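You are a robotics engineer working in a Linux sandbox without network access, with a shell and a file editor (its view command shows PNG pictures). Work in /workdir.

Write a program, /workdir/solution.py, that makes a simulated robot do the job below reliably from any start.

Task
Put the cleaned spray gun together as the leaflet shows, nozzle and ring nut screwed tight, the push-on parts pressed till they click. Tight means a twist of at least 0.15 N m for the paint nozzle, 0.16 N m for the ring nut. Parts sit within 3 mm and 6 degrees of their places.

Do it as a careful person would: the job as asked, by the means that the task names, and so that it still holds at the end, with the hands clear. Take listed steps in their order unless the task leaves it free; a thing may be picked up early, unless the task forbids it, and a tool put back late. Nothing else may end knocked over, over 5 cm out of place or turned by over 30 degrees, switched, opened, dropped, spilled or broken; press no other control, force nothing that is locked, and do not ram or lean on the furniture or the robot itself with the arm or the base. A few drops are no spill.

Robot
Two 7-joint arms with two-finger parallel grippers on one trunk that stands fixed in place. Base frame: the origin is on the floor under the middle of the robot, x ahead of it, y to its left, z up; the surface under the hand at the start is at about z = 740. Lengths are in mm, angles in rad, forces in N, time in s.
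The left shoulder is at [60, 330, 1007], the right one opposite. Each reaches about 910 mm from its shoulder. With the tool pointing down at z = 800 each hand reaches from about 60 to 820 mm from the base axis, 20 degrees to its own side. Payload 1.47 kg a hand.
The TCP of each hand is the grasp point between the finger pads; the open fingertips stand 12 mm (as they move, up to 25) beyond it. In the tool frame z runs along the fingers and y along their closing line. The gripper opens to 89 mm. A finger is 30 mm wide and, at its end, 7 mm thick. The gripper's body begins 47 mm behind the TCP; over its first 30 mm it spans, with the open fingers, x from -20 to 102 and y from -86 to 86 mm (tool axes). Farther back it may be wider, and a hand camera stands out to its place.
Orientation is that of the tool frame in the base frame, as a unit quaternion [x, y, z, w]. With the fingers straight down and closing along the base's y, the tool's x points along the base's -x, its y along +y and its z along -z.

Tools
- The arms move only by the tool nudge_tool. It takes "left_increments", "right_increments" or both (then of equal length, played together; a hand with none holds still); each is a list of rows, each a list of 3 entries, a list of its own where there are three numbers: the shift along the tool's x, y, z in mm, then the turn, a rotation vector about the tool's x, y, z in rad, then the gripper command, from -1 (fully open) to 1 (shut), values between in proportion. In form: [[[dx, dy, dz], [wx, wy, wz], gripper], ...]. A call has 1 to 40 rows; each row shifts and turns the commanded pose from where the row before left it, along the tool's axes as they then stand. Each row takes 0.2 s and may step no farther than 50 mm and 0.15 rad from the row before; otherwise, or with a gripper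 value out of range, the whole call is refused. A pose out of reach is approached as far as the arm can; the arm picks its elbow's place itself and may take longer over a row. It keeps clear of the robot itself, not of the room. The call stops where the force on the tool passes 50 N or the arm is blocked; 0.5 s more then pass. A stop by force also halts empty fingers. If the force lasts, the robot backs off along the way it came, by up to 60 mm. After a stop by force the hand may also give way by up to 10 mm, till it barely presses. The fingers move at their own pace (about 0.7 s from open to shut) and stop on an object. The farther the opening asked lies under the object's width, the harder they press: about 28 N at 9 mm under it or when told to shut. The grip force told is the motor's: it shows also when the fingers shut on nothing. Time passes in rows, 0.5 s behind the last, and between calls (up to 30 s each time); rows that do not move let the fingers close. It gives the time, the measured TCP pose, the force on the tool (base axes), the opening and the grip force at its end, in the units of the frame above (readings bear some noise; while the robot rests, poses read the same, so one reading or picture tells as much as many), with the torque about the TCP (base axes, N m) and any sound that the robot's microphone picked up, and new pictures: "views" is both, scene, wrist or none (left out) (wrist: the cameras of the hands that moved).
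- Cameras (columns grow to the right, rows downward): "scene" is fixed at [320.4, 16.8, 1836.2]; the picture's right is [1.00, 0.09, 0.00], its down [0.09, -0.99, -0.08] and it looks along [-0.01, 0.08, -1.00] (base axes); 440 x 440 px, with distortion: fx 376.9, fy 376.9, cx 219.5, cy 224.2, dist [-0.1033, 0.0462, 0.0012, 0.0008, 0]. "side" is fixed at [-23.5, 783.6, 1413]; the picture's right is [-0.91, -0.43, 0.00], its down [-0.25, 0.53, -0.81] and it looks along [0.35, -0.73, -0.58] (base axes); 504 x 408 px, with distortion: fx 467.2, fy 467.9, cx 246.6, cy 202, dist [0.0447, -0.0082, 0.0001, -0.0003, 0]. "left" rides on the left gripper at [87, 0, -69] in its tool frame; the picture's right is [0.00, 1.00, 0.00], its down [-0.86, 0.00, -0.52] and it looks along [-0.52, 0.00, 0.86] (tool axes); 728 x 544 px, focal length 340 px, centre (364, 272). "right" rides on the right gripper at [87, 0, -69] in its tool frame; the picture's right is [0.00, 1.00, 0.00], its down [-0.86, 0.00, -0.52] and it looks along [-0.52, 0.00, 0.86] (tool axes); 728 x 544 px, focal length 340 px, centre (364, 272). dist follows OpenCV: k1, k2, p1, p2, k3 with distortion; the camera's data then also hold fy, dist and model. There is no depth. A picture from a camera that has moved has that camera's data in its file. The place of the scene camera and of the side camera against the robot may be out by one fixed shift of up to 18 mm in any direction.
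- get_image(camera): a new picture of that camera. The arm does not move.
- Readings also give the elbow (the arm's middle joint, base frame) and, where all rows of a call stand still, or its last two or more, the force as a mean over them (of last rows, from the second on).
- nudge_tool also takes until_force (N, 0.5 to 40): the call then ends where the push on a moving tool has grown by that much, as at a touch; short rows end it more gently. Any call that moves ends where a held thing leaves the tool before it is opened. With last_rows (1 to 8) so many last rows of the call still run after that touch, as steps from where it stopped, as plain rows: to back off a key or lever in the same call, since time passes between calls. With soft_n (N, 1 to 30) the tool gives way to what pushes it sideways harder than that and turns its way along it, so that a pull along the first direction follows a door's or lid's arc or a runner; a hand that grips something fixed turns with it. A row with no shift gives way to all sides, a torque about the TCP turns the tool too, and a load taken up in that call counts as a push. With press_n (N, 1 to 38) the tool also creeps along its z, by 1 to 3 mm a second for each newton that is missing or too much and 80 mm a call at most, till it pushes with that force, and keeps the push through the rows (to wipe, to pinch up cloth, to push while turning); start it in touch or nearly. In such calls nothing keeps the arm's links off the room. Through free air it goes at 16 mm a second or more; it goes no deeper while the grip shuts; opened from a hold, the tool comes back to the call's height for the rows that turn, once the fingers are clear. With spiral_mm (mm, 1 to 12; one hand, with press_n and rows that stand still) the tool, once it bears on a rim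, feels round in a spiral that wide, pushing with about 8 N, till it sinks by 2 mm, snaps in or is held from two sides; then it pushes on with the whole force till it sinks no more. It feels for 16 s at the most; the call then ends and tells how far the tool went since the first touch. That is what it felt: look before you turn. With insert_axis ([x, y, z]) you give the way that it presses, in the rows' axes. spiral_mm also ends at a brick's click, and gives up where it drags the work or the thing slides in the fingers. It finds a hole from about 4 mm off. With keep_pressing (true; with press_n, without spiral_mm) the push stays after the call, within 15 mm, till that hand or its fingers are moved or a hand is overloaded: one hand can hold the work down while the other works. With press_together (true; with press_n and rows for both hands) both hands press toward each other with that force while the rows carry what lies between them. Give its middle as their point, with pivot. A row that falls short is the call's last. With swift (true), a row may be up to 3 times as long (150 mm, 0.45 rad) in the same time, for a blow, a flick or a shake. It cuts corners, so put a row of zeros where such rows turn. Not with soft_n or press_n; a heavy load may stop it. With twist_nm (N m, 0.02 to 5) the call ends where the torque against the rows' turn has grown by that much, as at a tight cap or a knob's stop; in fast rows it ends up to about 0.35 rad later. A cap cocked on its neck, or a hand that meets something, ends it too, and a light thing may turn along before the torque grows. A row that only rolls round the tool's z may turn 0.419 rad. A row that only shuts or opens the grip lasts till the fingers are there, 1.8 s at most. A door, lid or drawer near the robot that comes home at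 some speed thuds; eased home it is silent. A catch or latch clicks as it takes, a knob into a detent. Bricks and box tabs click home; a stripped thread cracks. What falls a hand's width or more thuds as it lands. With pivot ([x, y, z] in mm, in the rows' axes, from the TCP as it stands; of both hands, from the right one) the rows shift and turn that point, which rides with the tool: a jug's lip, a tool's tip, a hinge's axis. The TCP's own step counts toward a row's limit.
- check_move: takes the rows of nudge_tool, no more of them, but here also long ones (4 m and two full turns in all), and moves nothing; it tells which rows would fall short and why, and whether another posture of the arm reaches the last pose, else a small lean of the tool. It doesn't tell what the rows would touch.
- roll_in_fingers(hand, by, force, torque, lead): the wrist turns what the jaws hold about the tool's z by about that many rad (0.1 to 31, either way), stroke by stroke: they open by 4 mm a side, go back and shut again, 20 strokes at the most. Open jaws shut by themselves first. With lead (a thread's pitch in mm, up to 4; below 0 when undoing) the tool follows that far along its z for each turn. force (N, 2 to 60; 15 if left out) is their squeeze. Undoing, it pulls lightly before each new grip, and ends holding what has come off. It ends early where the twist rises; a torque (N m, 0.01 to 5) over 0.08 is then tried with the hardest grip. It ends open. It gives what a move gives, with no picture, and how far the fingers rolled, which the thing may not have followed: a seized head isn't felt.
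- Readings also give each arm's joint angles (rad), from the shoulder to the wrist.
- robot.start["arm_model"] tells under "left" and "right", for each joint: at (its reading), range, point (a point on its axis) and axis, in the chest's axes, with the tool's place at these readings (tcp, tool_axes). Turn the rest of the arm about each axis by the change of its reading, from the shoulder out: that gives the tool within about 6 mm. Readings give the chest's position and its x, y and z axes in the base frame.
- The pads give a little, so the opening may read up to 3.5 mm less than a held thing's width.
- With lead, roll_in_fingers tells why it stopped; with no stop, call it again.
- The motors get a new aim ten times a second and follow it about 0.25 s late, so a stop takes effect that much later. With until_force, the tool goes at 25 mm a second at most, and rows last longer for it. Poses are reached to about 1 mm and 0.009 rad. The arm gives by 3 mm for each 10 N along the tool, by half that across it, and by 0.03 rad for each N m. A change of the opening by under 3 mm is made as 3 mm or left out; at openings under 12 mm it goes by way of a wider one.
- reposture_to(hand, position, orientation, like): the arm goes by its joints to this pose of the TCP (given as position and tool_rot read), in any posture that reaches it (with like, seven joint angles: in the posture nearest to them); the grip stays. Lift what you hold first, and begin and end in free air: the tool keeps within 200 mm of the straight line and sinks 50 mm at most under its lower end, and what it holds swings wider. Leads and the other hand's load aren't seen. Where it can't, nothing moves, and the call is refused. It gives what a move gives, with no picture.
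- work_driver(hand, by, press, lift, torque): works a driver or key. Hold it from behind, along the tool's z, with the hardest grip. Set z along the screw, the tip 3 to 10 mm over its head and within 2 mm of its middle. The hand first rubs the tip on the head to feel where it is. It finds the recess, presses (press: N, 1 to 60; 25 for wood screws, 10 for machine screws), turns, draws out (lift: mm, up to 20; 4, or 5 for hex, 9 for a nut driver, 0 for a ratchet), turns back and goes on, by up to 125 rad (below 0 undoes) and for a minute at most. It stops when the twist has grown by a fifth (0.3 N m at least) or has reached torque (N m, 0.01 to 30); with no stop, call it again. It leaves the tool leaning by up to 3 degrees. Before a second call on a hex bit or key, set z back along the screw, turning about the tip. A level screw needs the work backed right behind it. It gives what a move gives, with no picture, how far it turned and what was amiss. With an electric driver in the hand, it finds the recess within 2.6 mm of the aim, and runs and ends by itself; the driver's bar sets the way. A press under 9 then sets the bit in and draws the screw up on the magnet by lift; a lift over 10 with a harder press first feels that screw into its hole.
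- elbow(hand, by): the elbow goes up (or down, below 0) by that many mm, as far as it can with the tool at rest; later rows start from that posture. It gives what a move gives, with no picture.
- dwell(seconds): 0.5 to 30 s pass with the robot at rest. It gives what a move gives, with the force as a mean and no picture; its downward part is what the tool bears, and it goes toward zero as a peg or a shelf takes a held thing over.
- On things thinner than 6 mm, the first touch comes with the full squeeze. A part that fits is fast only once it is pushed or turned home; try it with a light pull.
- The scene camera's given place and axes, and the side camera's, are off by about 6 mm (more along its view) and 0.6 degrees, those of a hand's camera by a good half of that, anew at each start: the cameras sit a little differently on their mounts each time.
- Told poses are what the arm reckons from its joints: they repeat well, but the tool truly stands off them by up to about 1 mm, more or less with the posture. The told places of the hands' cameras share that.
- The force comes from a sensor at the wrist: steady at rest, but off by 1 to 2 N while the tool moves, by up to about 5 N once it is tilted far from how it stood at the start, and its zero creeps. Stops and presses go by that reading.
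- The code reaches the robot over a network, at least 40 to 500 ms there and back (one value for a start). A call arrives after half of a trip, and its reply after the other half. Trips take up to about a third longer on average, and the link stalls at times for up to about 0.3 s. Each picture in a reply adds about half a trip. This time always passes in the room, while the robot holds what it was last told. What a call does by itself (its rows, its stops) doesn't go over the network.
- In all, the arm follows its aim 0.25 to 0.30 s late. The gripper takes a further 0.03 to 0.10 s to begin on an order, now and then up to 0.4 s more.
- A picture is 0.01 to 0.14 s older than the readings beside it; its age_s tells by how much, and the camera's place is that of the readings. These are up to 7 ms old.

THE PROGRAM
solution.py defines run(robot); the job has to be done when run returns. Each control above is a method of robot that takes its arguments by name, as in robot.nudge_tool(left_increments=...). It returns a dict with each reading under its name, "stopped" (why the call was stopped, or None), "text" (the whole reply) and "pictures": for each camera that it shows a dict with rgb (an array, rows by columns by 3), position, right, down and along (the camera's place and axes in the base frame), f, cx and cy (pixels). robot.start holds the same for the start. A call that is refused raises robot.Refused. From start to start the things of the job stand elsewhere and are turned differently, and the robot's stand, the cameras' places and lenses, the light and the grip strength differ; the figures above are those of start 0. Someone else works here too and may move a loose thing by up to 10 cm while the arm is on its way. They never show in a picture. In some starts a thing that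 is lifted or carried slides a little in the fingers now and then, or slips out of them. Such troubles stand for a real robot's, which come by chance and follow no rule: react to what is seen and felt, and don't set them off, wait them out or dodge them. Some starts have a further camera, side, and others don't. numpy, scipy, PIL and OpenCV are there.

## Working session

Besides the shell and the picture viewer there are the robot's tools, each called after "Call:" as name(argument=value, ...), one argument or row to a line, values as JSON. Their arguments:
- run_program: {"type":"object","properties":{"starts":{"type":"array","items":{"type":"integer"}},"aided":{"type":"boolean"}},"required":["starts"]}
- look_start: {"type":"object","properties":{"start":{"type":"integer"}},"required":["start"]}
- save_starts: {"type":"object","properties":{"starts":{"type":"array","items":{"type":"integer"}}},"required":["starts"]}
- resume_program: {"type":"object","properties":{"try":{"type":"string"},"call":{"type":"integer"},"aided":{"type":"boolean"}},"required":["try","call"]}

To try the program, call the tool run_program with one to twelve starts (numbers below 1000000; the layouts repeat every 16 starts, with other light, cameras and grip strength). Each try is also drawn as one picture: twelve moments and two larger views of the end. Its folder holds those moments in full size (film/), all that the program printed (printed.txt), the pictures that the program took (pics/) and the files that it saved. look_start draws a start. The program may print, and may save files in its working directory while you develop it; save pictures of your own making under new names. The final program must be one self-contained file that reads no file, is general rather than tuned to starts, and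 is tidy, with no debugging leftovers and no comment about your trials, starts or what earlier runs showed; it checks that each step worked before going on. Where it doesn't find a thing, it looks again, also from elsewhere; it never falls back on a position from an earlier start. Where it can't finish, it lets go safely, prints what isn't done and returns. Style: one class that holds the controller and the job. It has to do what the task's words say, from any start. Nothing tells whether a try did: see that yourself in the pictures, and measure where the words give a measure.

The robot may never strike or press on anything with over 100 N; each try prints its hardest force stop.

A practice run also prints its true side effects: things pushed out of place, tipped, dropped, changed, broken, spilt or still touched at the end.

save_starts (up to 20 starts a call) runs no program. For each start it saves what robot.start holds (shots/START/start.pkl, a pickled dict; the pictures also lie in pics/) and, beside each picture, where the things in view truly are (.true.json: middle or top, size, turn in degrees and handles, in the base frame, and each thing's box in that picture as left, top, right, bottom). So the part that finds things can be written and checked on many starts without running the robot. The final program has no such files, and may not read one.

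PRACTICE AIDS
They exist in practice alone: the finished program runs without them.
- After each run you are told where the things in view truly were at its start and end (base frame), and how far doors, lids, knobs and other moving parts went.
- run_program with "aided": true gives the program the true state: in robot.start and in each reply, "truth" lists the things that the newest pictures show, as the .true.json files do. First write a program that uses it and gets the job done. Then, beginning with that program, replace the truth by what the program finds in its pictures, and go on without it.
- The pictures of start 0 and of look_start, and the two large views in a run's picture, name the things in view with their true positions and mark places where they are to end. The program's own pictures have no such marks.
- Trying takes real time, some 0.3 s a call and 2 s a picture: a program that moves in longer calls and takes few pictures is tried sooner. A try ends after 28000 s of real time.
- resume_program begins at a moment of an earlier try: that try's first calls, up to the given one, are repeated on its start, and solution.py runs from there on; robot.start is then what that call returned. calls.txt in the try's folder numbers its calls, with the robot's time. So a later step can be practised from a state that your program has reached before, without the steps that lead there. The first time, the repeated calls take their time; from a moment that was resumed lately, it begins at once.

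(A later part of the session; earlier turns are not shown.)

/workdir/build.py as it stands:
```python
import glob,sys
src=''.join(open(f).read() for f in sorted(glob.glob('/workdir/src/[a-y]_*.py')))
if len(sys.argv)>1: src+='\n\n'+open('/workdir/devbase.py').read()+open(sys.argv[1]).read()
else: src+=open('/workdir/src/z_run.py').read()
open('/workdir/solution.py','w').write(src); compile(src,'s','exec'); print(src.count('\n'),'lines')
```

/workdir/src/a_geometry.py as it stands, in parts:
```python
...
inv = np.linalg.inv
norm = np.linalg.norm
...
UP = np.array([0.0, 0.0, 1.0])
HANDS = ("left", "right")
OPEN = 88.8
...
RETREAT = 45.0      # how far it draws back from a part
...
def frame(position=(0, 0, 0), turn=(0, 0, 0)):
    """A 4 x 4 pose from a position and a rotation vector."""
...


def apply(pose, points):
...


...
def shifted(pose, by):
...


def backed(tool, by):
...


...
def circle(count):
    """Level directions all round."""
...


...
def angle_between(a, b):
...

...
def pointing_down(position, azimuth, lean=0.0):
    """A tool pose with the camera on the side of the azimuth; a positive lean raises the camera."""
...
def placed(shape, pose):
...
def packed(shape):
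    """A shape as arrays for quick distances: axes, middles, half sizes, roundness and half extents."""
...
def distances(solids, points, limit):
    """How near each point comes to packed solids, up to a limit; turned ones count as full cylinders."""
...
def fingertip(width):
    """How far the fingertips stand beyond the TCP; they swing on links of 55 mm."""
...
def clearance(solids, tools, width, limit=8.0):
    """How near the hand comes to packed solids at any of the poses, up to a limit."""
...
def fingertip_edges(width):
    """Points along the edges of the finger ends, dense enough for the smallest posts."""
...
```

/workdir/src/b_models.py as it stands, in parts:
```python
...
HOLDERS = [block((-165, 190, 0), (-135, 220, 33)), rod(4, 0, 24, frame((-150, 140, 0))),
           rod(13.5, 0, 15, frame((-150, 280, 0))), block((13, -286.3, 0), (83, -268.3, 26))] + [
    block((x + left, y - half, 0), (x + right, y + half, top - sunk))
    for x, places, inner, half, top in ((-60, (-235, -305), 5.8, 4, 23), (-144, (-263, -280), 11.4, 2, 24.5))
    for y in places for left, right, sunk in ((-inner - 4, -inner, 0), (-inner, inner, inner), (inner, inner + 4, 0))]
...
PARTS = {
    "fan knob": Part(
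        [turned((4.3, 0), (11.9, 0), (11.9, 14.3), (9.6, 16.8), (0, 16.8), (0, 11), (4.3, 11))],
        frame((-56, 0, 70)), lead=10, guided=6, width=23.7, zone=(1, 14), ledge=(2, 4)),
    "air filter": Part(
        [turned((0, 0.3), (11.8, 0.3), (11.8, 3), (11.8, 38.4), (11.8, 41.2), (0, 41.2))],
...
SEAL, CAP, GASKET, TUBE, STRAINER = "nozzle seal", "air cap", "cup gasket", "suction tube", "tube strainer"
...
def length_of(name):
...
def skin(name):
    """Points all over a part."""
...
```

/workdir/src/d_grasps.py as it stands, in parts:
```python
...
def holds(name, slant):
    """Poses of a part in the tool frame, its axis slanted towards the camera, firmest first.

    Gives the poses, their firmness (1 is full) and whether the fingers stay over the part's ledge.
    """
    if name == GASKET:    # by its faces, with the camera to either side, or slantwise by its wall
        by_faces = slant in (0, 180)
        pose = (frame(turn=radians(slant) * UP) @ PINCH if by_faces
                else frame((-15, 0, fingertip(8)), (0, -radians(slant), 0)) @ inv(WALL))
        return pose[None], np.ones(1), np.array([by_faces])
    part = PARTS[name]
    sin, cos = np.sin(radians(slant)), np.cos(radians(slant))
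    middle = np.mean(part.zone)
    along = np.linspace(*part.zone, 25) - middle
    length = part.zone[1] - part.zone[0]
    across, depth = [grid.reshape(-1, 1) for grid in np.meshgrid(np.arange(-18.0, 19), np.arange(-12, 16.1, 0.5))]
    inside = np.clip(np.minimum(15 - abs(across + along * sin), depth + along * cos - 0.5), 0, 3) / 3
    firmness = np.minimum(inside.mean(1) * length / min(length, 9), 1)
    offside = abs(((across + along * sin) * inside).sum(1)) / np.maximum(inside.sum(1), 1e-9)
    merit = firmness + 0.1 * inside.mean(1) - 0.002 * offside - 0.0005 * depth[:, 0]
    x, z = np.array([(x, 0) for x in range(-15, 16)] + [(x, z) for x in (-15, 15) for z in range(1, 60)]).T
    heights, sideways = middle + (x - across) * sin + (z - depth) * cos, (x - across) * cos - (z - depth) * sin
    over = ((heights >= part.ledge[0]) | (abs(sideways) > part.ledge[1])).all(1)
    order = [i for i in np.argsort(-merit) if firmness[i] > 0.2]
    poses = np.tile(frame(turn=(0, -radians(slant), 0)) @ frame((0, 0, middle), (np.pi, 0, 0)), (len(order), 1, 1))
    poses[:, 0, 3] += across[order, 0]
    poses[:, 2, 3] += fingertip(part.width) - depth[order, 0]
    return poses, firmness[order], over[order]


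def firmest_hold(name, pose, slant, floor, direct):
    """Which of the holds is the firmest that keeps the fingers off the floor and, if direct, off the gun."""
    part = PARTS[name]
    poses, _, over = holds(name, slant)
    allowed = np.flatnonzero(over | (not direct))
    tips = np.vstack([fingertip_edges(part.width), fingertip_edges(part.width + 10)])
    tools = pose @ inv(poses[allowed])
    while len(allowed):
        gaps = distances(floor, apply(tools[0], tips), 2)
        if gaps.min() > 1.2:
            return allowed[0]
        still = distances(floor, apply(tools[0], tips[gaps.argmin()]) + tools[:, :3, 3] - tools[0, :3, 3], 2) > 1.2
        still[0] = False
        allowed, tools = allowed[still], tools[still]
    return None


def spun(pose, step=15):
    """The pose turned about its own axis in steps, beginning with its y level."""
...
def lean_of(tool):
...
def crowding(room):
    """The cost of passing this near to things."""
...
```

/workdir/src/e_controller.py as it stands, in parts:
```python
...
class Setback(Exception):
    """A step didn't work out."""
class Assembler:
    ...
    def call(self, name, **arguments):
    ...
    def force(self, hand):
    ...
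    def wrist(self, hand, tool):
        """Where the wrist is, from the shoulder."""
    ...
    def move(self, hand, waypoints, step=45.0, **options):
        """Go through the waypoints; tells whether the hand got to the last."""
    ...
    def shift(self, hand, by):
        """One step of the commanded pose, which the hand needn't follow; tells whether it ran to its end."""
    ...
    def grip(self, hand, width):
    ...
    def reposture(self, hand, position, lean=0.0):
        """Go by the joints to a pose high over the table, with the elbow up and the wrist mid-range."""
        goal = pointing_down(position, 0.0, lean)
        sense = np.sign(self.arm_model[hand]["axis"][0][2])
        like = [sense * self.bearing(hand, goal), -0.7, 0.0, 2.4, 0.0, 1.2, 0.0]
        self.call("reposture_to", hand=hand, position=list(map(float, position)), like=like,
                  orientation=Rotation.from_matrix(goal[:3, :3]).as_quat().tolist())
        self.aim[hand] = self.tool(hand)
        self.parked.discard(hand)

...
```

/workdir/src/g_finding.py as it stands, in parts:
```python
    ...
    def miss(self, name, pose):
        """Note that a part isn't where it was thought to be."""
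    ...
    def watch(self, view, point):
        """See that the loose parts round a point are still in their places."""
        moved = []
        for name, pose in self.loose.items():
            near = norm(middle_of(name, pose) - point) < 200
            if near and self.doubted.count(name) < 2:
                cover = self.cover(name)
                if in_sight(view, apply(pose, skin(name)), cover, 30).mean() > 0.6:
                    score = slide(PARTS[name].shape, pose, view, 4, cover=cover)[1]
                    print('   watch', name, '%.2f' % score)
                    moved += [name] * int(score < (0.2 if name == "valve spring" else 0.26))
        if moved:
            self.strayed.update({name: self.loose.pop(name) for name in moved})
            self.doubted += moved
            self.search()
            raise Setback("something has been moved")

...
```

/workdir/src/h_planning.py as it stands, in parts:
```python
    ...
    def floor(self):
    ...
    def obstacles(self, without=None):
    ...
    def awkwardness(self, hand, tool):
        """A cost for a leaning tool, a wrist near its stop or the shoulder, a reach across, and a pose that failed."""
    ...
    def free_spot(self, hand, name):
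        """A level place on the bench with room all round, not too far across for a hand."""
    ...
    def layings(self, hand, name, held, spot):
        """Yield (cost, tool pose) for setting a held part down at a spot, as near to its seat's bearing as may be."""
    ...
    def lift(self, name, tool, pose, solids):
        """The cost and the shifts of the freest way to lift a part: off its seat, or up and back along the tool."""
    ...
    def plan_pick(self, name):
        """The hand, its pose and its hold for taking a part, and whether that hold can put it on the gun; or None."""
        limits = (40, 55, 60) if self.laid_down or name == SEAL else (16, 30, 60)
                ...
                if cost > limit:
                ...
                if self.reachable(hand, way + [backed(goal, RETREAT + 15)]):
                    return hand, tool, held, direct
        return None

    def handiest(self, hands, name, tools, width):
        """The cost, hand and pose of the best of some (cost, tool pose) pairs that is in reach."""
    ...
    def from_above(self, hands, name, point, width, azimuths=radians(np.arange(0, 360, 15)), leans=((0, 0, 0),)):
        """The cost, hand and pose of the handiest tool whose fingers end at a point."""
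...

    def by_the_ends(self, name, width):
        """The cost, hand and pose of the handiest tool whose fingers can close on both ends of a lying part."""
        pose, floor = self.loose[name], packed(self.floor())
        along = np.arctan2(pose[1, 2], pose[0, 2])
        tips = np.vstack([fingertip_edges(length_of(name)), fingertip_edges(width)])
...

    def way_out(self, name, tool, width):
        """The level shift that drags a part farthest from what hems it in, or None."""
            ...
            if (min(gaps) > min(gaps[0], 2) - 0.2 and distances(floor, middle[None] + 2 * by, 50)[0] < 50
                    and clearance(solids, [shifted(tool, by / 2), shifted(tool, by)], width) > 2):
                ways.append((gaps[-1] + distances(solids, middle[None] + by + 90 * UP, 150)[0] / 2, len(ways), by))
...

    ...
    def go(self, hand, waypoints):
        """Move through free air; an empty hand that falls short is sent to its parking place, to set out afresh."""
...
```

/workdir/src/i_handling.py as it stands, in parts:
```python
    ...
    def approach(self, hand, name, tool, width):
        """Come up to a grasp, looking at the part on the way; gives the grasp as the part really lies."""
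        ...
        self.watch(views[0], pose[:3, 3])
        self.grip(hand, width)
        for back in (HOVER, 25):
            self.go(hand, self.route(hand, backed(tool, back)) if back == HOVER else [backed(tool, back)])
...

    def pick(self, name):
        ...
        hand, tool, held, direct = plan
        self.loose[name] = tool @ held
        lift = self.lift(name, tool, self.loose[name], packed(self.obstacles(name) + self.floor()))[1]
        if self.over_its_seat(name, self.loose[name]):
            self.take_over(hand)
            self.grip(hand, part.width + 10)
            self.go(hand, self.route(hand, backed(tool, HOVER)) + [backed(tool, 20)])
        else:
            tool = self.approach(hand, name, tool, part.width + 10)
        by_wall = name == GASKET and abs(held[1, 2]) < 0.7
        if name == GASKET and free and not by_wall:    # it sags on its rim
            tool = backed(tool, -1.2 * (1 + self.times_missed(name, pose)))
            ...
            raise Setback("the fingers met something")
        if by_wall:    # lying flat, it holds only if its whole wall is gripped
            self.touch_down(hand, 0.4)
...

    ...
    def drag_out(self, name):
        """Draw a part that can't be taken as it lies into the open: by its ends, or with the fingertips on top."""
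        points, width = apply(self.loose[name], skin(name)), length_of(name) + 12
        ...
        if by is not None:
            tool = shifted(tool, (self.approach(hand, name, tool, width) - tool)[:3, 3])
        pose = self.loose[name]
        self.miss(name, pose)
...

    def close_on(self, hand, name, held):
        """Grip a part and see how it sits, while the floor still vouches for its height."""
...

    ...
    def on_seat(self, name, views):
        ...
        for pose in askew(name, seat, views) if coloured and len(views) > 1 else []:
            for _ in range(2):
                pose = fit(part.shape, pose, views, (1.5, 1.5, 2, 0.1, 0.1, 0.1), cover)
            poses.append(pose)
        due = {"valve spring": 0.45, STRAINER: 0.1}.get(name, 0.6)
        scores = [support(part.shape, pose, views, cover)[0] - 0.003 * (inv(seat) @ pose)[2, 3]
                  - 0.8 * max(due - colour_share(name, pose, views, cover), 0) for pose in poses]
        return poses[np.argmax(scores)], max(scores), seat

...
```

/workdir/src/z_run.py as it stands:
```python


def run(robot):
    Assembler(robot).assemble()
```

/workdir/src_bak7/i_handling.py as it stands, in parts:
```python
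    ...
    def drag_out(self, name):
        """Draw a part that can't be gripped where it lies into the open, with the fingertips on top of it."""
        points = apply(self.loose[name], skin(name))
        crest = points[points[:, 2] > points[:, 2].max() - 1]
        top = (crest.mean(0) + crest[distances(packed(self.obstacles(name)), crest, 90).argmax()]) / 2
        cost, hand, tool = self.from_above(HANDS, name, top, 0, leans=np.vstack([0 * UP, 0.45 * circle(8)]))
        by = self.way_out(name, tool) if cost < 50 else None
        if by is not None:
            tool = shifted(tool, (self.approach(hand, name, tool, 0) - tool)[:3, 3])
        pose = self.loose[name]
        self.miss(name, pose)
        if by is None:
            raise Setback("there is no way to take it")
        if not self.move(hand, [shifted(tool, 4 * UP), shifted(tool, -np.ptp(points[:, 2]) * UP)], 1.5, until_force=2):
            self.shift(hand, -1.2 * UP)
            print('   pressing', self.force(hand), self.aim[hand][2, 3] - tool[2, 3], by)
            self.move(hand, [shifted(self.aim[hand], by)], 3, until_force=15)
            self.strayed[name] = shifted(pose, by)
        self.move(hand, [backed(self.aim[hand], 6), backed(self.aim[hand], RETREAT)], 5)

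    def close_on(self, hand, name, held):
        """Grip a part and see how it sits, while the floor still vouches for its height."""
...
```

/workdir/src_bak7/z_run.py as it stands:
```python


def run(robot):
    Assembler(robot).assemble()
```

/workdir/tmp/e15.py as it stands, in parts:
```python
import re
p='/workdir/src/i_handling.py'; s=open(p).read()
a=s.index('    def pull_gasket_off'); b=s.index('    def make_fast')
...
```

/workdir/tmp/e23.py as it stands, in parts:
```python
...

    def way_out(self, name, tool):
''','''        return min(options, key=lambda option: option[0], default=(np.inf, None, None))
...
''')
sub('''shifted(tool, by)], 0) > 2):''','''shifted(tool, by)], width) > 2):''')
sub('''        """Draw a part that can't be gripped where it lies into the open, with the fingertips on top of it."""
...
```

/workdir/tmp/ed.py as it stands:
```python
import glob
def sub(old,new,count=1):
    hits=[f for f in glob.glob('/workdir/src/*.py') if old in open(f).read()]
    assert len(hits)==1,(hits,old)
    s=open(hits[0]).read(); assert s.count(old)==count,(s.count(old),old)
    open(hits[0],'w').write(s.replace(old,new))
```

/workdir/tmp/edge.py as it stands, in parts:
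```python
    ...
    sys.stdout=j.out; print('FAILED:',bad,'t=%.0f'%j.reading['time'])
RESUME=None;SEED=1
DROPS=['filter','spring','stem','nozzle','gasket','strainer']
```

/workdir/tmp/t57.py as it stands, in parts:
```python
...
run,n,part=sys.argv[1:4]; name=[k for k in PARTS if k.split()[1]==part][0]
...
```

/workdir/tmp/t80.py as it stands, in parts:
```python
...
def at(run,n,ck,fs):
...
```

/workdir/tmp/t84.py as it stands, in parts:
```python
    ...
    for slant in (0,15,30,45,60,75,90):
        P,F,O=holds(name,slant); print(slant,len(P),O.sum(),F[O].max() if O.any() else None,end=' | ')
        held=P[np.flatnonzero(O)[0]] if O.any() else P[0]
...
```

```bash
cd /workdir/tmp; cat > e24.py <<'E'
from ed import sub
sub('''        """Go by the joints to a pose high over the table, with the elbow up and the wrist mid-range."""
''','''        """Go to a pose high over the table; by the joints if there is a way, for a raised elbow and a free wrist."""
''')
sub('''        self.call("reposture_to", hand=hand, position=list(map(float, position)), like=like,
                  orientation=Rotation.from_matrix(goal[:3, :3]).as_quat().tolist())
''','''        for _ in range(2):
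            with suppress(self.robot.Refused):
                self.call("reposture_to", hand=hand, position=list(map(float, position)), like=like,
                          orientation=Rotation.from_matrix(goal[:3, :3]).as_quat().tolist())
                break
            self.move(hand, [goal])
''')
sub('''    Gives the poses, their firmness (1 is full) and whether the fingers stay over the part's ledge.
''','''    Gives the poses, their firmness (1 is full), and whether each serves to set the part down and to put it on.
''')
sub('''np.ones(1), np.array([by_faces])''','''np.ones(1), np.array([[True, by_faces]])''')
sub('''    order = [i for i in np.argsort(-merit)''','''    serves = np.stack([(heights > 1.2).all(1) | (abs(slant) > 60), over], 1)
    order = [i for i in np.argsort(-merit)''')
sub('''    return poses, firmness[order], over[order]''','''    return poses, firmness[order], serves[order]''')
sub('''    poses, _, over = holds(name, slant)
    allowed = np.flatnonzero(over | (not direct))
''','''    poses, _, serves = holds(name, slant)
    allowed = np.flatnonzero(serves[:, int(direct)])
''')
sub('''(0.2 if name == "valve spring" else 0.26)''','''(0.15 if name == "valve spring" else 0.26)''')
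sub('''                    return hand, tool, held, direct
        return None
''','''                    return hand, tool, held, direct
        cost, hand, tool = self.by_the_ends(name)
        return (hand, tool, inv(tool) @ self.loose[name], False) if cost < 50 else None
''')
sub('''    def by_the_ends(self, name, width):''','''    def by_the_ends(self, name):''')
sub('''        pose, floor = self.loose[name], packed(self.floor())
        along =''','''        pose, floor, width = self.loose[name], packed(self.floor()), length_of(name) + 10
        if abs(pose[2, 2]) > 0.3 or width > OPEN:
            return np.inf, None, None
        along =''')
sub('''    def way_out(self, name, tool, width):''','''    def way_out(self, name, tool):''')
sub('''shifted(tool, by)], width) > 2):''','''shifted(tool, by)], 0) > 2):''')
s=open('/workdir/src/i_handling.py').read()
a=s.index('        """Draw a part that can\'t be taken as it lies');b=s.index('    def close_on')
sub(s[a:b],'''        """Draw a part that can't be gripped where it lies into the open, with the fingertips on top of it."""
        points = apply(self.loose[name], skin(name))
        crest = points[points[:, 2] > points[:, 2].max() - 1]
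        top = (crest.mean(0) + crest[distances(packed(self.obstacles(name)), crest, 90).argmax()]) / 2
        cost, hand, tool = self.from_above(HANDS, name, top, 0, leans=np.vstack([0 * UP, 0.45 * circle(8)]))
        by = self.way_out(name, tool) if cost < 50 else None
        if by is not None:
            tool = shifted(tool, (self.approach(hand, name, tool, 0) - tool)[:3, 3])
        pose = self.loose[name]
        self.miss(name, pose)
        if by is None:
            raise Setback("there is no way to take it")
        if not self.move(hand, [shifted(tool, 4 * UP), shifted(tool, -np.ptp(points[:, 2]) * UP)], 1.5, until_force=2):
            self.shift(hand, -2 * UP)
            print('   pressing', self.force(hand), self.aim[hand][2, 3] - tool[2, 3], by)
            self.move(hand, [shifted(self.aim[hand], by)], 3, until_force=15)
            self.strayed[name] = shifted(pose, by)
        self.move(hand, [backed(self.aim[hand], 6), backed(self.aim[hand], RETREAT)], 5)

''')
sub('''        self.loose[name] = tool @ held
''','''        self.loose[name] = tool @ held
        by_ends = abs(held[1, 2]) > 0.7
        width = (length_of(name) if by_ends else part.width) + 10
''')
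sub('''            self.grip(hand, part.width + 10)
            self.go(hand, self.route''','''            self.grip(hand, width)
            self.go(hand, self.route''')
sub('''self.approach(hand, name, tool, part.width + 10)
        by_wall = name == GASKET and abs(held[1, 2]) < 0.7
        if name == GASKET and free and not by_wall:''','''self.approach(hand, name, tool, width)
        if name == GASKET and free and by_ends:''')
sub('''        if by_wall:    # lying''','''        if name == GASKET and not by_ends:    # lying''')
E
python3 e24.py; cd ..; sed -i 's/P,F,O=holds(name,slant);/P,F,O=holds(name,slant);O=O[:,1];/' tmp/t84.py; python3 tmp/t84.py | grep -v seat; python3 - <<'E'
exec(open('/workdir/tmp/t80.py').read().split("if __name__")[0])
j,vs=at('072',84,'stem',[181]);p=j.plan_pick('valve stem');print(p and (p[0],lean_of(p[1]),p[2]), j.lift('valve stem',p[1],j.loose['valve stem'],packed(j.obstacles('valve stem')+j.floor())))
for name in PARTS:
    print(name,[ (s,int(holds(name,s)[2][:,0].sum())) for s in (0,30,45,60) if name!=GASKET])
E
```

```text
[-118.71  -79.11    6.7 ] [425.81 161.11 739.53] [ 0.7  -0.71 -0.06] [array([-119.97,  -80.04,    0.  ]), array([-119.97,  -80.04,    0.  ])]
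  False 22.3 left lean 3 az -45 held [-20.     0.    21.44] [ 1. -0. -0.] goal lean 0 az -45 1.2s
  False 24.4 right lean 3 az 135 held [16.    0.   21.44] [-1. -0. -0.] goal lean 0 az 90 1.2s
  False 24.5 right lean 3 az -45 held [-20.     0.    21.44] [ 1. -0. -0.] goal lean 0 az 90 1.2s
  False 24.6 left lean 12 az -45 held [-10.39   0.    19.28] [ 0.97 -0.    0.26] goal lean 15 az -45 1.2s
[-120.2   -79.15    6.22] [474.55 -39.37 739.59] [-0.01  1.   -0.01] [array([-120.07,  -79.9 ,    0.  ]), array([-120.07,  -79.9 ,    0.  ])]
  False 22.4 right lean 1 az 90 held [-20.     0.    21.44] [ 1. -0. -0.] goal lean 0 az 90 1.1s
  False 23.0 right lean 1 az -90 held [16.    0.   21.44] [-1. -0. -0.] goal lean 0 az 90 1.1s
  False 24.5 left lean 1 az -90 held [16.    0.   21.44] [-1. -0. -0.] goal lean 0 az -45 1.1s
  False 25.1 right lean 14 az 90 held [-14.39   0.    19.78] [ 0.97 -0.    0.26] goal lean 15 az 45 1.1s
('right', np.float64(29.999999999999996), array([[  0.87,  -0.49,  -0.08,  13.03],
       [  0.  ,  -0.16,   0.99, -25.17],
       [ -0.5 ,  -0.86,  -0.14,  21.95],
       [  0.  ,   0.  ,   0.  ,   1.  ]])) (np.float64(0.0463206474655846), [array([ 0.,  0., 25.]), array([-27.49,  -0.76,  72.63])])
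fan knob [(0, 510), (30, 187), (45, 132), (60, 180)]
air filter [(0, 1653), (30, 1525), (45, 1289), (60, 1024)]
filter cover [(0, 744), (30, 404), (45, 324), (60, 320)]
valve spring [(0, 1653), (30, 1381), (45, 1094), (60, 874)]
valve stem [(0, 974), (30, 936), (45, 906), (60, 827)]
nozzle seal [(0, 0), (30, 0), (45, 0), (60, 0)]
paint nozzle [(0, 481), (30, 167), (45, 121), (60, 160)]
air baffle [(0, 365), (30, 87), (45, 81), (60, 82)]
air cap [(0, 1407), (30, 1078), (45, 869), (60, 701)]
ring nut [(0, 1175), (30, 826), (45, 656), (60, 522)]
cup gasket []
suction tube [(0, 1610), (30, 1657), (45, 1527), (60, 1371)]
tube strainer [(0, 1117), (30, 768), (45, 590), (60, 499)]
```

```bash
cd /workdir; sed -i 's/(heights > 1.2).all(1) | (abs(slant) > 60), over/(heights > 1.2).all(1) | (abs(slant) > 60 or name == SEAL), over/' src/d_grasps.py; cat > tmp/t85.py <<'E'
exec(open('/workdir/tmp/t80.py').read().split("if __name__")[0])
name='valve spring'
j,vs=at('072',83,'spring',[178]); j.laid_down=True; pose=j.loose[name]; floor=packed(j.floor()); solids=packed(j.obstacles(name)+placed(HOLDERS,j.gun))
print({k.split()[1]:(p[:2,3]-j.gun[:2,3]).round().tolist() for k,p in j.loose.items() if norm(p[:2,3]-j.loose[name][:2,3])<200})
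for slant in (30,45,60,-45,-60):
    P,F,O=holds(name,slant)
    for p in spun(pose):
        if lean_of(p@inv(P[0]))>62 or abs((p@inv(P[0]))[2,1])>0.3: continue
        i=firmest_hold(name,p,slant,floor,False)
        if i is None: print(slant,'none'); continue
        tool=p@inv(P[i])
        print(slant,'F %.2f'%F[i],'lean %.0f'%lean_of(tool),'floor %.1f'%clearance(floor,[backed(tool,4)],22.6),'solids %.1f'%clearance(solids,[backed(tool,b) for b in (0,20,40)],22.6),[('%.1f'%j.awkwardness(h,tool),'%.1f'%next(j.layings(h,name,P[i],j.free_spot(h,name)),(np.inf,))[0]) for h in HANDS])
E
python3 tmp/t85.py
```

```text
{'strainer': [-144.0, -260.0], 'tube': [-61.0, -220.0], 'baffle': [-113.0, 53.0], 'spring': [-120.0, -97.0]}
30 F 0.66 lean 61 floor -24.7 solids -8.7 [('9.9', '4.3'), ('8.1', '3.5')]
30 none
30 none
45 F 0.53 lean 46 floor 2.8 solids -5.6 [('7.7', '6.4'), ('5.6', '5.7')]
45 none
45 none
60 F 0.58 lean 31 floor 4.7 solids -3.1 [('6.0', '8.9'), ('3.4', '8.2')]
60 none
60 none
-45 none
-45 F 0.53 lean 46 floor 4.0 solids -5.6 [('6.7', '6.8'), ('7.8', '5.6')]
-45 none
-60 none
-60 F 0.58 lean 31 floor 4.7 solids -0.8 [('4.5', '9.4'), ('5.2', '8.2')]
-60 none
```

```bash
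cd /workdir/tmp; cat > e25.py <<'E'
from ed import sub
sub('''        options = []
        for pose in poses:
            turn = angle_between(pose[:3, 2], (self.gun @ part.seat)[:3, 2])
            tools = [turned_pose @ inv(held) for turned_pose in spun(pose)]
            options += [(self.awkwardness(hand, tool) + (14 if self.laid_down else 2) * turn, tool)
                        for tool in tools if tool[2, 2] < -0.45]
        solids, floor = packed(self.obstacles(name)), packed(self.floor())
''','''        solids, floor = packed(self.obstacles(name) + placed(HOLDERS, self.gun)), packed(self.floor())
        seat_axis, options = (self.gun @ part.seat)[:3, 2], []
        for pose in poses:
            guess = (14 if self.laid_down else 2) * angle_between(pose[:3, 2], seat_axis)
            if seat_axis[2] - pose[2, 2] > 0.5:    # it will have to be taken slantwise, from its top end
                again = pointing_down(spot + 10 * UP, np.arctan2(-pose[1, 2], -pose[0, 2]), 0.8)
                guess += min(crowding(clearance(solids, [backed(again, 25), backed(again, 70)], part.width + 10)), 6)
            tools = [turned_pose @ inv(held) for turned_pose in spun(pose)]
            options += [(guess + self.awkwardness(hand, tool), tool) for tool in tools if tool[2, 2] < -0.45]
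''')
E
python3 e25.py; cd ..; python3 tmp/t84.py | grep -v seat; sed -i 's/^RESUME=None;SEED=1/RESUME=None;SEED=2/; s/^DROPS=.*/DROPS=["filter","spring","stem","nozzle","cap","knob","cover"]/; s/^CHAINS=.*/CHAINS=[["fan knob"],["air filter","filter cover"],list(PARTS)[3:9]]/' tmp/edge.py; python3 build.py tmp/edge.py
```

```text
[-118.71  -79.11    6.7 ] [425.81 161.11 739.53] [ 0.7  -0.71 -0.06] [array([-119.97,  -80.04,    0.  ]), array([-119.97,  -80.04,    0.  ])]
  False 22.4 left lean 3 az -45 held [-20.     0.    21.44] [ 1. -0. -0.] goal lean 0 az -90 1.6s
  False 24.4 right lean 3 az 135 held [16.    0.   21.44] [-1. -0. -0.] goal lean 0 az 90 1.6s
  False 24.6 right lean 3 az -45 held [-20.     0.    21.44] [ 1. -0. -0.] goal lean 0 az 135 1.6s
  False 24.6 left lean 33 az -45 held [-13.59   0.    35.94] [ 0.87 -0.   -0.5 ] goal lean 60 az -0 1.6s
[-120.2   -79.15    6.22] [474.55 -39.37 739.59] [-0.01  1.   -0.01] [array([-120.07,  -79.9 ,    0.  ]), array([-120.07,  -79.9 ,    0.  ])]
  False 22.5 right lean 1 az 90 held [-20.     0.    21.44] [ 1. -0. -0.] goal lean 0 az 135 1.1s
  False 23.0 right lean 1 az -90 held [16.    0.   21.44] [-1. -0. -0.] goal lean 0 az 90 1.1s
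  False 24.5 left lean 1 az -90 held [16.    0.   21.44] [-1. -0. -0.] goal lean 0 az -45 1.1s
  False 25.4 right lean 16 az 90 held [-8.39  0.   26.1 ] [ 0.97 -0.   -0.26] goal lean 15 az 135 1.1s
2200 lines
```

Call:
run_program(
  starts=[82,83,84,85],
  aided=true,
)

```text
start 82: the program ran to its end; ended at 1441 s after 839 calls; force stops 0; side effects: none; picture: runs/073_start82/film.png
truly, at the start (base frame, mm): valve spring middle [291.0, 503.0, 758.0], turned 127.0 degrees; valve stem middle [368.0, 521.0, 766.0], turned -156.0 degrees; nozzle seal middle [275.0, 440.0, 757.0], turned -90.0 degrees; air baffle middle [433.0, 331.0, 752.0], turned 30.0 degrees; air cap middle [228.0, 292.0, 765.0], turned -99.0 degrees; air filter middle [483.0, 227.0, 761.0], turned -6.0 degrees; paint nozzle middle [557.0, 232.0, 754.0], turned 166.0 degrees; ring nut middle [515.0, 141.0, 754.0], turned 62.0 degrees; filter cover middle [259.0, 116.0, 750.0], turned 126.0 degrees; fan knob middle [512.0, 25.0, 748.0], turned 36.0 degrees; cup gasket middle [473.0, -117.0, 775.0], turned -180.0 degrees; suction tube middle [364.0, -110.0, 763.0], turned 0.0 degrees; tube strainer middle [281.0, -114.0, 764.0], turned 180.0 degrees; leaflet middle [711.0, 143.0, 873.0], turned -86.0 degrees; flow cup middle [460.0, 660.0, 781.0], turned -90.0 degrees; paint sieve middle [360.0, 660.0, 762.0], turned -90.0 degrees
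truly, at the end (base frame, mm): valve spring middle [425.0, 160.0, 863.0], turned -10.0 degrees; valve stem middle [425.0, 160.0, 882.0], turned -44.0 degrees; nozzle seal middle [425.0, 161.0, 867.0], turned -142.0 degrees; air baffle middle [425.0, 160.0, 871.0], turned 0.0 degrees; air cap middle [425.0, 159.0, 898.0], turned -87.0 degrees; air filter middle [425.0, 220.0, 811.0], turned -156.0 degrees; paint nozzle middle [425.0, 160.0, 890.0], turned 154.0 degrees; ring nut middle [515.0, 141.0, 754.0], turned 62.0 degrees; filter cover middle [425.0, 220.0, 827.0], turned -28.0 degrees; fan knob middle [369.0, 160.0, 819.0], turned 70.0 degrees; cup gasket middle [473.0, -117.0, 775.0], turned -180.0 degrees; suction tube middle [364.0, -110.0, 763.0], turned 0.0 degrees; tube strainer middle [281.0, -114.0, 764.0], turned 180.0 degrees; leaflet middle [711.0, 143.0, 873.0], turned -86.0 degrees
FAILED: [] t=1440

start 83: the program ran to its end; ended at 1899 s after 989 calls; force stops 0; side effects: none; picture: runs/073_start83/film.png
truly, at the start (base frame, mm): valve spring middle [473.0, 211.0, 764.0], turned 81.0 degrees; valve stem middle [476.0, 99.0, 772.0], turned 140.0 degrees; nozzle seal middle [325.0, 240.0, 757.0], turned -90.0 degrees; air baffle middle [362.0, 13.0, 746.0], turned -118.0 degrees; air cap middle [646.0, 277.0, 761.0], turned 146.0 degrees; air filter middle [561.0, 201.0, 767.0], turned 96.0 degrees; paint nozzle middle [514.0, 323.0, 754.0], turned 43.0 degrees; ring nut middle [420.0, 152.0, 760.0], turned -85.0 degrees; filter cover middle [331.0, 357.0, 750.0], turned 12.0 degrees; fan knob middle [534.0, -13.0, 748.0], turned 62.0 degrees; cup gasket middle [523.0, -317.0, 775.0], turned 180.0 degrees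; suction tube middle [414.0, -310.0, 763.0], turned 0.0 degrees; tube strainer middle [331.0, -314.0, 764.0], turned 180.0 degrees; flow cup middle [510.0, 460.0, 781.0], turned -90.0 degrees; paint sieve middle [410.0, 460.0, 762.0], turned -90.0 degrees; bubble level middle [330.0, 460.0, 759.0], turned -90.0 degrees
truly, at the end (base frame, mm): valve spring middle [475.0, -39.0, 863.0], turned 88.0 degrees; valve stem middle [475.0, -40.0, 882.0], turned -15.0 degrees; nozzle seal middle [475.0, -40.0, 867.0], turned -68.0 degrees; air baffle middle [476.0, -40.0, 871.0], turned -178.0 degrees; air cap middle [475.0, -39.0, 898.0], turned -90.0 degrees; air filter middle [475.0, 20.0, 811.0], turned -72.0 degrees; paint nozzle middle [475.0, -40.0, 890.0], turned 104.0 degrees; ring nut middle [420.0, 152.0, 760.0], turned -85.0 degrees; filter cover middle [475.0, 20.0, 827.0], turned 29.0 degrees; fan knob middle [419.0, -40.0, 819.0], turned 104.0 degrees; cup gasket middle [523.0, -317.0, 775.0], turned 180.0 degrees; suction tube middle [414.0, -310.0, 763.0], turned 0.0 degrees; tube strainer middle [331.0, -314.0, 764.0], turned 180.0 degrees; leaflet middle [747.0, -39.0, 873.0], turned -84.0 degrees; bubble level middle [330.0, 460.0, 759.0], turned -90.0 degrees; paint sieve middle [410.0, 460.0, 762.0], turned -90.0 degrees
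FAILED: [] t=1898

start 84: the program ran to its end; ended at 2022 s after 1179 calls; force stops 0; side effects: none; picture: runs/073_start84/film.png
truly, at the start (base frame, mm): valve spring middle [595.0, 60.0, 758.0], turned -148.0 degrees; valve stem middle [485.0, 501.0, 766.0], turned -6.0 degrees; nozzle seal middle [375.0, 390.0, 757.0], turned -90.0 degrees; air baffle middle [595.0, 197.0, 746.0], turned 97.0 degrees; air cap middle [483.0, 345.0, 767.0], turned -69.0 degrees; air filter middle [552.0, 264.0, 767.0], turned -45.0 degrees; paint nozzle middle [628.0, 466.0, 754.0], turned 59.0 degrees; ring nut middle [412.0, 140.0, 754.0], turned -171.0 degrees; filter cover middle [611.0, 398.0, 756.0], turned -106.0 degrees; fan knob middle [344.0, 317.0, 754.0], turned 26.0 degrees; cup gasket middle [573.0, -167.0, 775.0], turned -180.0 degrees; suction tube middle [464.0, -160.0, 763.0], turned 0.0 degrees; tube strainer middle [381.0, -164.0, 764.0], turned 180.0 degrees
truly, at the end (base frame, mm): valve spring middle [525.0, 110.0, 863.0], turned 83.0 degrees; valve stem middle [525.0, 110.0, 882.0], turned -66.0 degrees; nozzle seal middle [525.0, 110.0, 867.0], turned -145.0 degrees; air baffle middle [525.0, 111.0, 871.0], turned 98.0 degrees; air cap middle [526.0, 110.0, 898.0], turned -89.0 degrees; air filter middle [526.0, 170.0, 811.0], turned -46.0 degrees; paint nozzle middle [525.0, 110.0, 890.0], turned 83.0 degrees; ring nut middle [412.0, 140.0, 754.0], turned -171.0 degrees; filter cover middle [525.0, 170.0, 827.0], turned -142.0 degrees; fan knob middle [635.0, 148.0, 748.0], turned -149.0 degrees; cup gasket middle [573.0, -167.0, 775.0], turned -180.0 degrees; suction tube middle [464.0, -160.0, 763.0], turned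 0.0 degrees; tube strainer middle [381.0, -164.0, 764.0], turned 180.0 degrees; leaflet middle [781.0, 84.0, 873.0], turned -103.0 degrees
FAILED: ["fan knob: the hand didn't get there"] t=2022

start 85: the program ran to its end; ended at 2408 s after 1321 calls; force stops 1, the hardest at 50 N; side effects: none; picture: runs/073_start85/film.png
truly, at the start (base frame, mm): valve spring middle [581.0, 214.0, 758.0], turned -71.0 degrees; valve stem middle [524.0, -15.0, 766.0], turned -122.0 degrees; nozzle seal middle [275.0, 240.0, 757.0], turned -90.0 degrees; air baffle middle [347.0, 16.0, 746.0], turned -17.0 degrees; air cap middle [319.0, -85.0, 761.0], turned 138.0 degrees; air filter middle [268.0, 5.0, 761.0], turned -103.0 degrees; paint nozzle middle [325.0, -175.0, 754.0], turned 62.0 degrees; ring nut middle [472.0, 169.0, 760.0], turned -173.0 degrees; filter cover middle [630.0, 263.0, 750.0], turned 102.0 degrees; fan knob middle [313.0, 143.0, 754.0], turned -61.0 degrees; cup gasket middle [473.0, -317.0, 775.0], turned 180.0 degrees; suction tube middle [364.0, -310.0, 763.0], turned 0.0 degrees; tube strainer middle [281.0, -314.0, 764.0], turned 180.0 degrees; flow cup middle [460.0, 460.0, 781.0], turned -90.0 degrees; leaflet middle [727.0, -85.0, 873.0], turned -76.0 degrees; paint sieve middle [360.0, 460.0, 762.0], turned -90.0 degrees
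truly, at the end (base frame, mm): valve spring middle [425.0, -40.0, 863.0], turned -39.0 degrees; valve stem middle [425.0, -40.0, 882.0], turned 46.0 degrees; nozzle seal middle [425.0, -39.0, 867.0], turned -121.0 degrees; air baffle middle [425.0, -39.0, 871.0], turned -143.0 degrees; air cap middle [424.0, -40.0, 898.0], turned 93.0 degrees; air filter middle [425.0, 21.0, 811.0], turned 39.0 degrees; paint nozzle middle [425.0, -40.0, 890.0], turned 71.0 degrees; ring nut middle [472.0, 169.0, 760.0], turned -173.0 degrees; filter cover middle [346.0, -112.0, 750.0], turned 39.0 degrees; fan knob middle [369.0, -40.0, 819.0], turned -63.0 degrees; cup gasket middle [473.0, -317.0, 775.0], turned 180.0 degrees; suction tube middle [364.0, -310.0, 763.0], turned 0.0 degrees; tube strainer middle [281.0, -314.0, 764.0], turned 180.0 degrees; flow cup middle [460.0, 460.0, 781.0], turned -90.0 degrees; paint sieve middle [360.0, 460.0, 762.0], turned -90.0 degrees; bubble level middle [280.0, 460.0, 759.0], turned -90.0 degrees
FAILED: ["filter cover: it isn't to be found"] t=2407
```

```bash
cd /workdir; ./s 073 84 knob 34 | grep -v watch; ./g 073 84 knob 200 | grep -e '^move' -e unreach | sed 's/np.float64//g' | head -8;  echo; ./s 073 85 cover 24; grep -B4 -A3 '50 N\|passed' runs/073_start85/log.txt | cut -c1-220 | head -14
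```

```text
 plan left direct True lean 0 az -30
032 CMP located err [ 0.84 -0.42 0.93] tilt est 0.0 true 0.0
035 TRUTH [63.76 10.8 7.49] foot/top [ 0. 17.] tilt 180 yaw -146.0
035 SETBACK (drop)
039 c 1.01 [64.9 9.51 8.39] [-0. 0. -1.]
039 plan: none 1.2s
042 pressing [-1.3 0.1 3.9] -1.3668307799389368 [45. 0. 0.]
045 c 1.01 [109.01 9.15 8.41] [ 0. -0. -1.]
045 plan: none 2.1s
048 pressing [-1.3 -0.1 3. ] -2.0310469365085737 [ 0. 45. 0.]
051 c 1.01 [108.78 51.87 8.4 ] [-0. -0. -1.]
051 plan: none 2.1s
054 pressing [-1.2 0.4 3.2] -2.4829598004283753 [ -0. -45. 0.]
057 c 1.03 [108.32 8.62 8.4 ] [ 0. 0. -1.]
057 plan: none 2.1s
060 pressing [-1.2 0.4 3.3] -3.2569060189084666 [ 0. 45. 0.]
063 c 1.02 [107.77 52.09 8.4 ] [ 0. 0. -1.]
063 plan: none 2.3s
066 pressing [-1.3 -0.4 3.2] -2.648839844295594 [ -0. -45. 0.]
069 c 1.00 [107.45 8.66 8.4 ] [ 0. 0. -1.]
072 pressing [-1.4 -0.1 3.1] -1.7766377703276248 [ 0. 45. 0.]
075 c 1.01 [107.88 52.87 8.4 ] [ 0. -0. -1.]
078 pressing [-1.7 0.2 3. ] -1.9278022231659406 [ -0. -45. 0.]
081 c 1.02 [107.61 7.54 8.39] [ 0. -0. -1.]
081 c 1.02 [107.62 7.53 8.39] [ 0. -0. -1.]
081 plan: none 1.6s
084 pressing [-1.7 -0.2 3.1] -3.5662746283692286 [ 0. 45. 0.]
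087 c 1.01 [108.59 50.62 8.4 ] [ 0. -0. -1.]
087 c 1.01 [108.59 50.63 8.4 ] [ 0. -0. -1.]
087 plan: none 2.3s
090 pressing [-1.6 -0.1 2.9] -2.081565543477268 [31.82 31.82 0. ]
093 c 1.04 [139.93 81.78 8.4 ] [ 0. 0. -1.]
093 plan: none 1.6s
096 pressing [-1.8 -0.4 3.1] -2.2185343156876343 [-31.82 -31.82 0. ]
unreachable right [([634.0, 138.0, 970.0], (45.0)), ([634.0, 138.0, 782.0], (45.0))]
unreachable right [([634.0, 138.0, 970.0], (30.0)), ([634.0, 138.0, 782.0], (30.0))]
unreachable right [([634.0, 138.0, 970.0], (60.0)), ([634.0, 138.0, 782.0], (60.0))]
unreachable right [([634.0, 138.0, 970.0], (15.0)), ([634.0, 138.0, 782.0], (15.0))]
unreachable right [([634.0, 138.0, 970.0], (75.0)), ([634.0, 138.0, 782.0], (75.0))]
unreachable right [([634.0, 138.0, 970.0], (0.0)), ([634.0, 138.0, 782.0], (0.0))]
unreachable right [([634.0, 138.0, 970.0], (90.0)), ([634.0, 138.0, 782.0], (90.0))]
unreachable right [([634.0, 138.0, 970.0], (-15.0)), ([634.0, 138.0, 782.0], (-15.0))]

 plan left direct True lean 0 az -0
079 CMP located err [-0.69 1.93 1.41] tilt est 0.0 true 0.0
082 TRUTH [-76.35 -67.87 11.95] foot/top [-1. 26.] tilt 7 yaw 35.0
082 SETBACK (drop)
086 c 1.04 [-75.88 -66.67 10.36] [ 0. -0. 1.]
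086 plan: none 2.1s
089 pressing [-2.9 -2. 9.1] 5.208240517205809 [ -0. -45. 0.]
092 c 1.04 [-73.88 -63.23 10.37] [-0. 0. 1.]
092 plan right direct True lean 30 az 165
094 watch air cap 0.08
097 c 0.85 [-104.25 -39.12 20.69] [-0. 0. 1.]
097 SETBACK something has been moved
098 plan: none 2.3s
101 pressing [-2.5 -1.4 6.6] 6.233215072291159 [-31.82 -31.82 0. ]
104 c 1.07 [-72.81 -63.39 10.36] [ 0. -0. 1.]
105 watch paint nozzle 0.01
108 c 0.86 [-170.58 -132.97 11.9 ] [ 0.95 0.11 -0.31]
108 SETBACK something has been moved
112 pressing [-2.9 -1.6 8.3] 6.964302856770132 [-31.82 -31.82 0. ]
115 c 1.05 [-74.16 -62.97 10.35] [ 0. -0. 1.]
115 plan: none 2.4s
118 pressing [-1.6 -1.1 5.5] 5.421019849144386 [-31.82 -31.82 0. ]
121 c 1.07 [-72.31 -60.91 10.36] [ 0. -0. 1.]
121 plan: none 1.8s
move right True [ 264.74 -169.11  841.41] [ 0.44 -0.56  0.45] [-0.6  0.1 -0.6]   
look right my/385_pick_nozzle bias [-0.72  1.35  0.55]
   track stayed 0.52 score 0.52
  CMP held w=30.0 s0=0.42 paint nozzle err [1.07 2.19 1.35] tilt est 110.8 true 109.0
   >> nudge_tool stopped in row 21 (right hand): the force on the tool passed its limit at 50 N (the readings are from after the stop); the commanded pose is now the measured one
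move right False [ 344.16 -136.35  782.09] [-0.18 -0.4  11.26] [-1.3 -0.5  4.5]  stopped in row 21 (right hand): the force on the tool passed its limit at 50 N (the readings are from after the stop); the commanded pose i
SETBACK paint nozzle the hand was stopped on its way
look right my/386_regroup_nozzle bias [-0.45  0.9   0.2 ]
   track stayed 0.44 score 0.46
```

```bash
cd /workdir/tmp; cat > e26.py <<'E'
from ed import sub
sub('''        cost, hand, tool = self.by_the_ends(name)
        return (hand, tool, inv(tool) @ self.loose[name], False) if cost < 50 else None
''','''        cost, hand, tool = self.any_grip(name)
        return (hand, tool, inv(tool) @ self.loose[name], False) if cost < 50 else None
''')
sub('''        """The cost, hand and pose of the handiest tool whose fingers end at a point."""
        tools = [(0, frame(point, lean) @ pointing_down(fingertip(width) * UP, azimuth))
                 for azimuth, lean in product(azimuths, leans)]
        return self.handiest(hands, name, tools, width)

    def by_the_ends(self, name):
        """The cost, hand and pose of the handiest tool whose fingers can close on both ends of a lying part."""
        pose, floor, width = self.loose[name], packed(self.floor()), length_of(name) + 10
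        if abs(pose[2, 2]) > 0.3 or width > OPEN:
''','''        """The cost, hand and pose of the handiest tool whose fingers are lowest at a point."""
        tools = []
        for azimuth, lean in product(azimuths, leans):
            tool = frame(turn=lean) @ pointing_down((0, 0, 0), azimuth)
            tips = apply(tool, fingertip_edges(width))
            tools.append((0, shifted(tool, point - tips[tips[:, 2] < tips[:, 2].min() + 1].mean(0))))
        return self.handiest(hands, name, tools, width)

    def any_grip(self, name):
        """The cost, hand and pose for carrying a part into the open: from above if it stands, else by its ends."""
        pose, floor, width = self.loose[name], packed(self.floor()), length_of(name) + 10
        if abs(pose[2, 2]) > 0.98 and name not in (SEAL, GASKET):
            point = apply(pose, np.mean(PARTS[name].zone) * UP) - 3 * UP
            return self.from_above(HANDS, name, point, PARTS[name].width + 10)
        if abs(pose[2, 2]) > 0.3 or width > OPEN:
''')
E
python3 e26.py; cd ..; python3 - <<'E'
exec(open('/workdir/tmp/t80.py').read().split("if __name__")[0])
for n,ck,f,name in ((84,'knob',40,'fan knob'),(84,'knob',46,'fan knob'),(85,'cover',87,'filter cover')):
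    j,vs=at('073',n,ck,[f]);p=j.plan_pick(name);print(p and (p[0],lean_of(p[1]),p[2][:3,3]))
    points = apply(j.loose[name], skin(name)); crest = points[points[:, 2] > points[:, 2].max() - 1]
    top = (crest.mean(0) + crest[distances(packed(j.obstacles(name)), crest, 90).argmax()]) / 2
    c,h,tool=j.from_above(HANDS,name,top,0,leans=np.vstack([0*UP,0.45*circle(8)]));print(c,lean_of(tool),tool[:3,2],j.way_out(name,tool))
E
```

```text
None
2.7008370193500135 25.783100780887054 [-0.31 -0.31 -0.9 ] [17.22 41.57  0.  ]
('left', np.float64(7.016709298534876e-15), array([-0.  , -0.  , 13.92]))
0.017782862730560713 7.016709298534875e-15 [-0. -0. -1.] [ 0. 45.  0.]
None
2.755218849248111 25.78310078088705 [ 0.43 -0.   -0.9 ] [ -0. -45.   0.]
```

```bash
cd /workdir; cp -r src src_bak8; python3 build.py tmp/full.py; cat > chk <<'E'
#!/usr/bin/env python3
# chk RUN : clicks, torque stops and setbacks for each start of a run
import sys,glob,re
for d in sorted(glob.glob(f'/workdir/runs/{sys.argv[1]}_start*'),key=lambda d:int(d.split('start')[1])):
    t=open(d+'/log.txt').read()
    print(d.split('/')[-1],'snaps',t.count('heard: snap')+t.count('heard: click'),'tight',t.count('rose to the torque'),'thuds',t.count('thud'),'setbacks',t.count('SETBACK'),'slid',t.count('SLID'),re.findall(r'END.*',t))
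E
chmod +x chk; ./chk 064
```

```text
2203 lines
064_start61 snaps 5 tight 2 thuds 0 setbacks 0 slid 6 ['END t=1326 real=874']
064_start62 snaps 5 tight 2 thuds 0 setbacks 2 slid 5 ['END t=1176 real=851']
064_start63 snaps 5 tight 2 thuds 0 setbacks 0 slid 3 ['END t=1007 real=754']
064_start64 snaps 5 tight 2 thuds 0 setbacks 3 slid 6 ['END t=1058 real=794']
064_start65 snaps 5 tight 2 thuds 0 setbacks 0 slid 5 ['END t=1238 real=848']
064_start66 snaps 5 tight 2 thuds 0 setbacks 3 slid 7 ['END t=1296 real=880']
064_start67 snaps 5 tight 2 thuds 0 setbacks 5 slid 2 ['END t=1267 real=876']
064_start68 snaps 5 tight 2 thuds 0 setbacks 1 slid 3 ['END t=1172 real=793']
```

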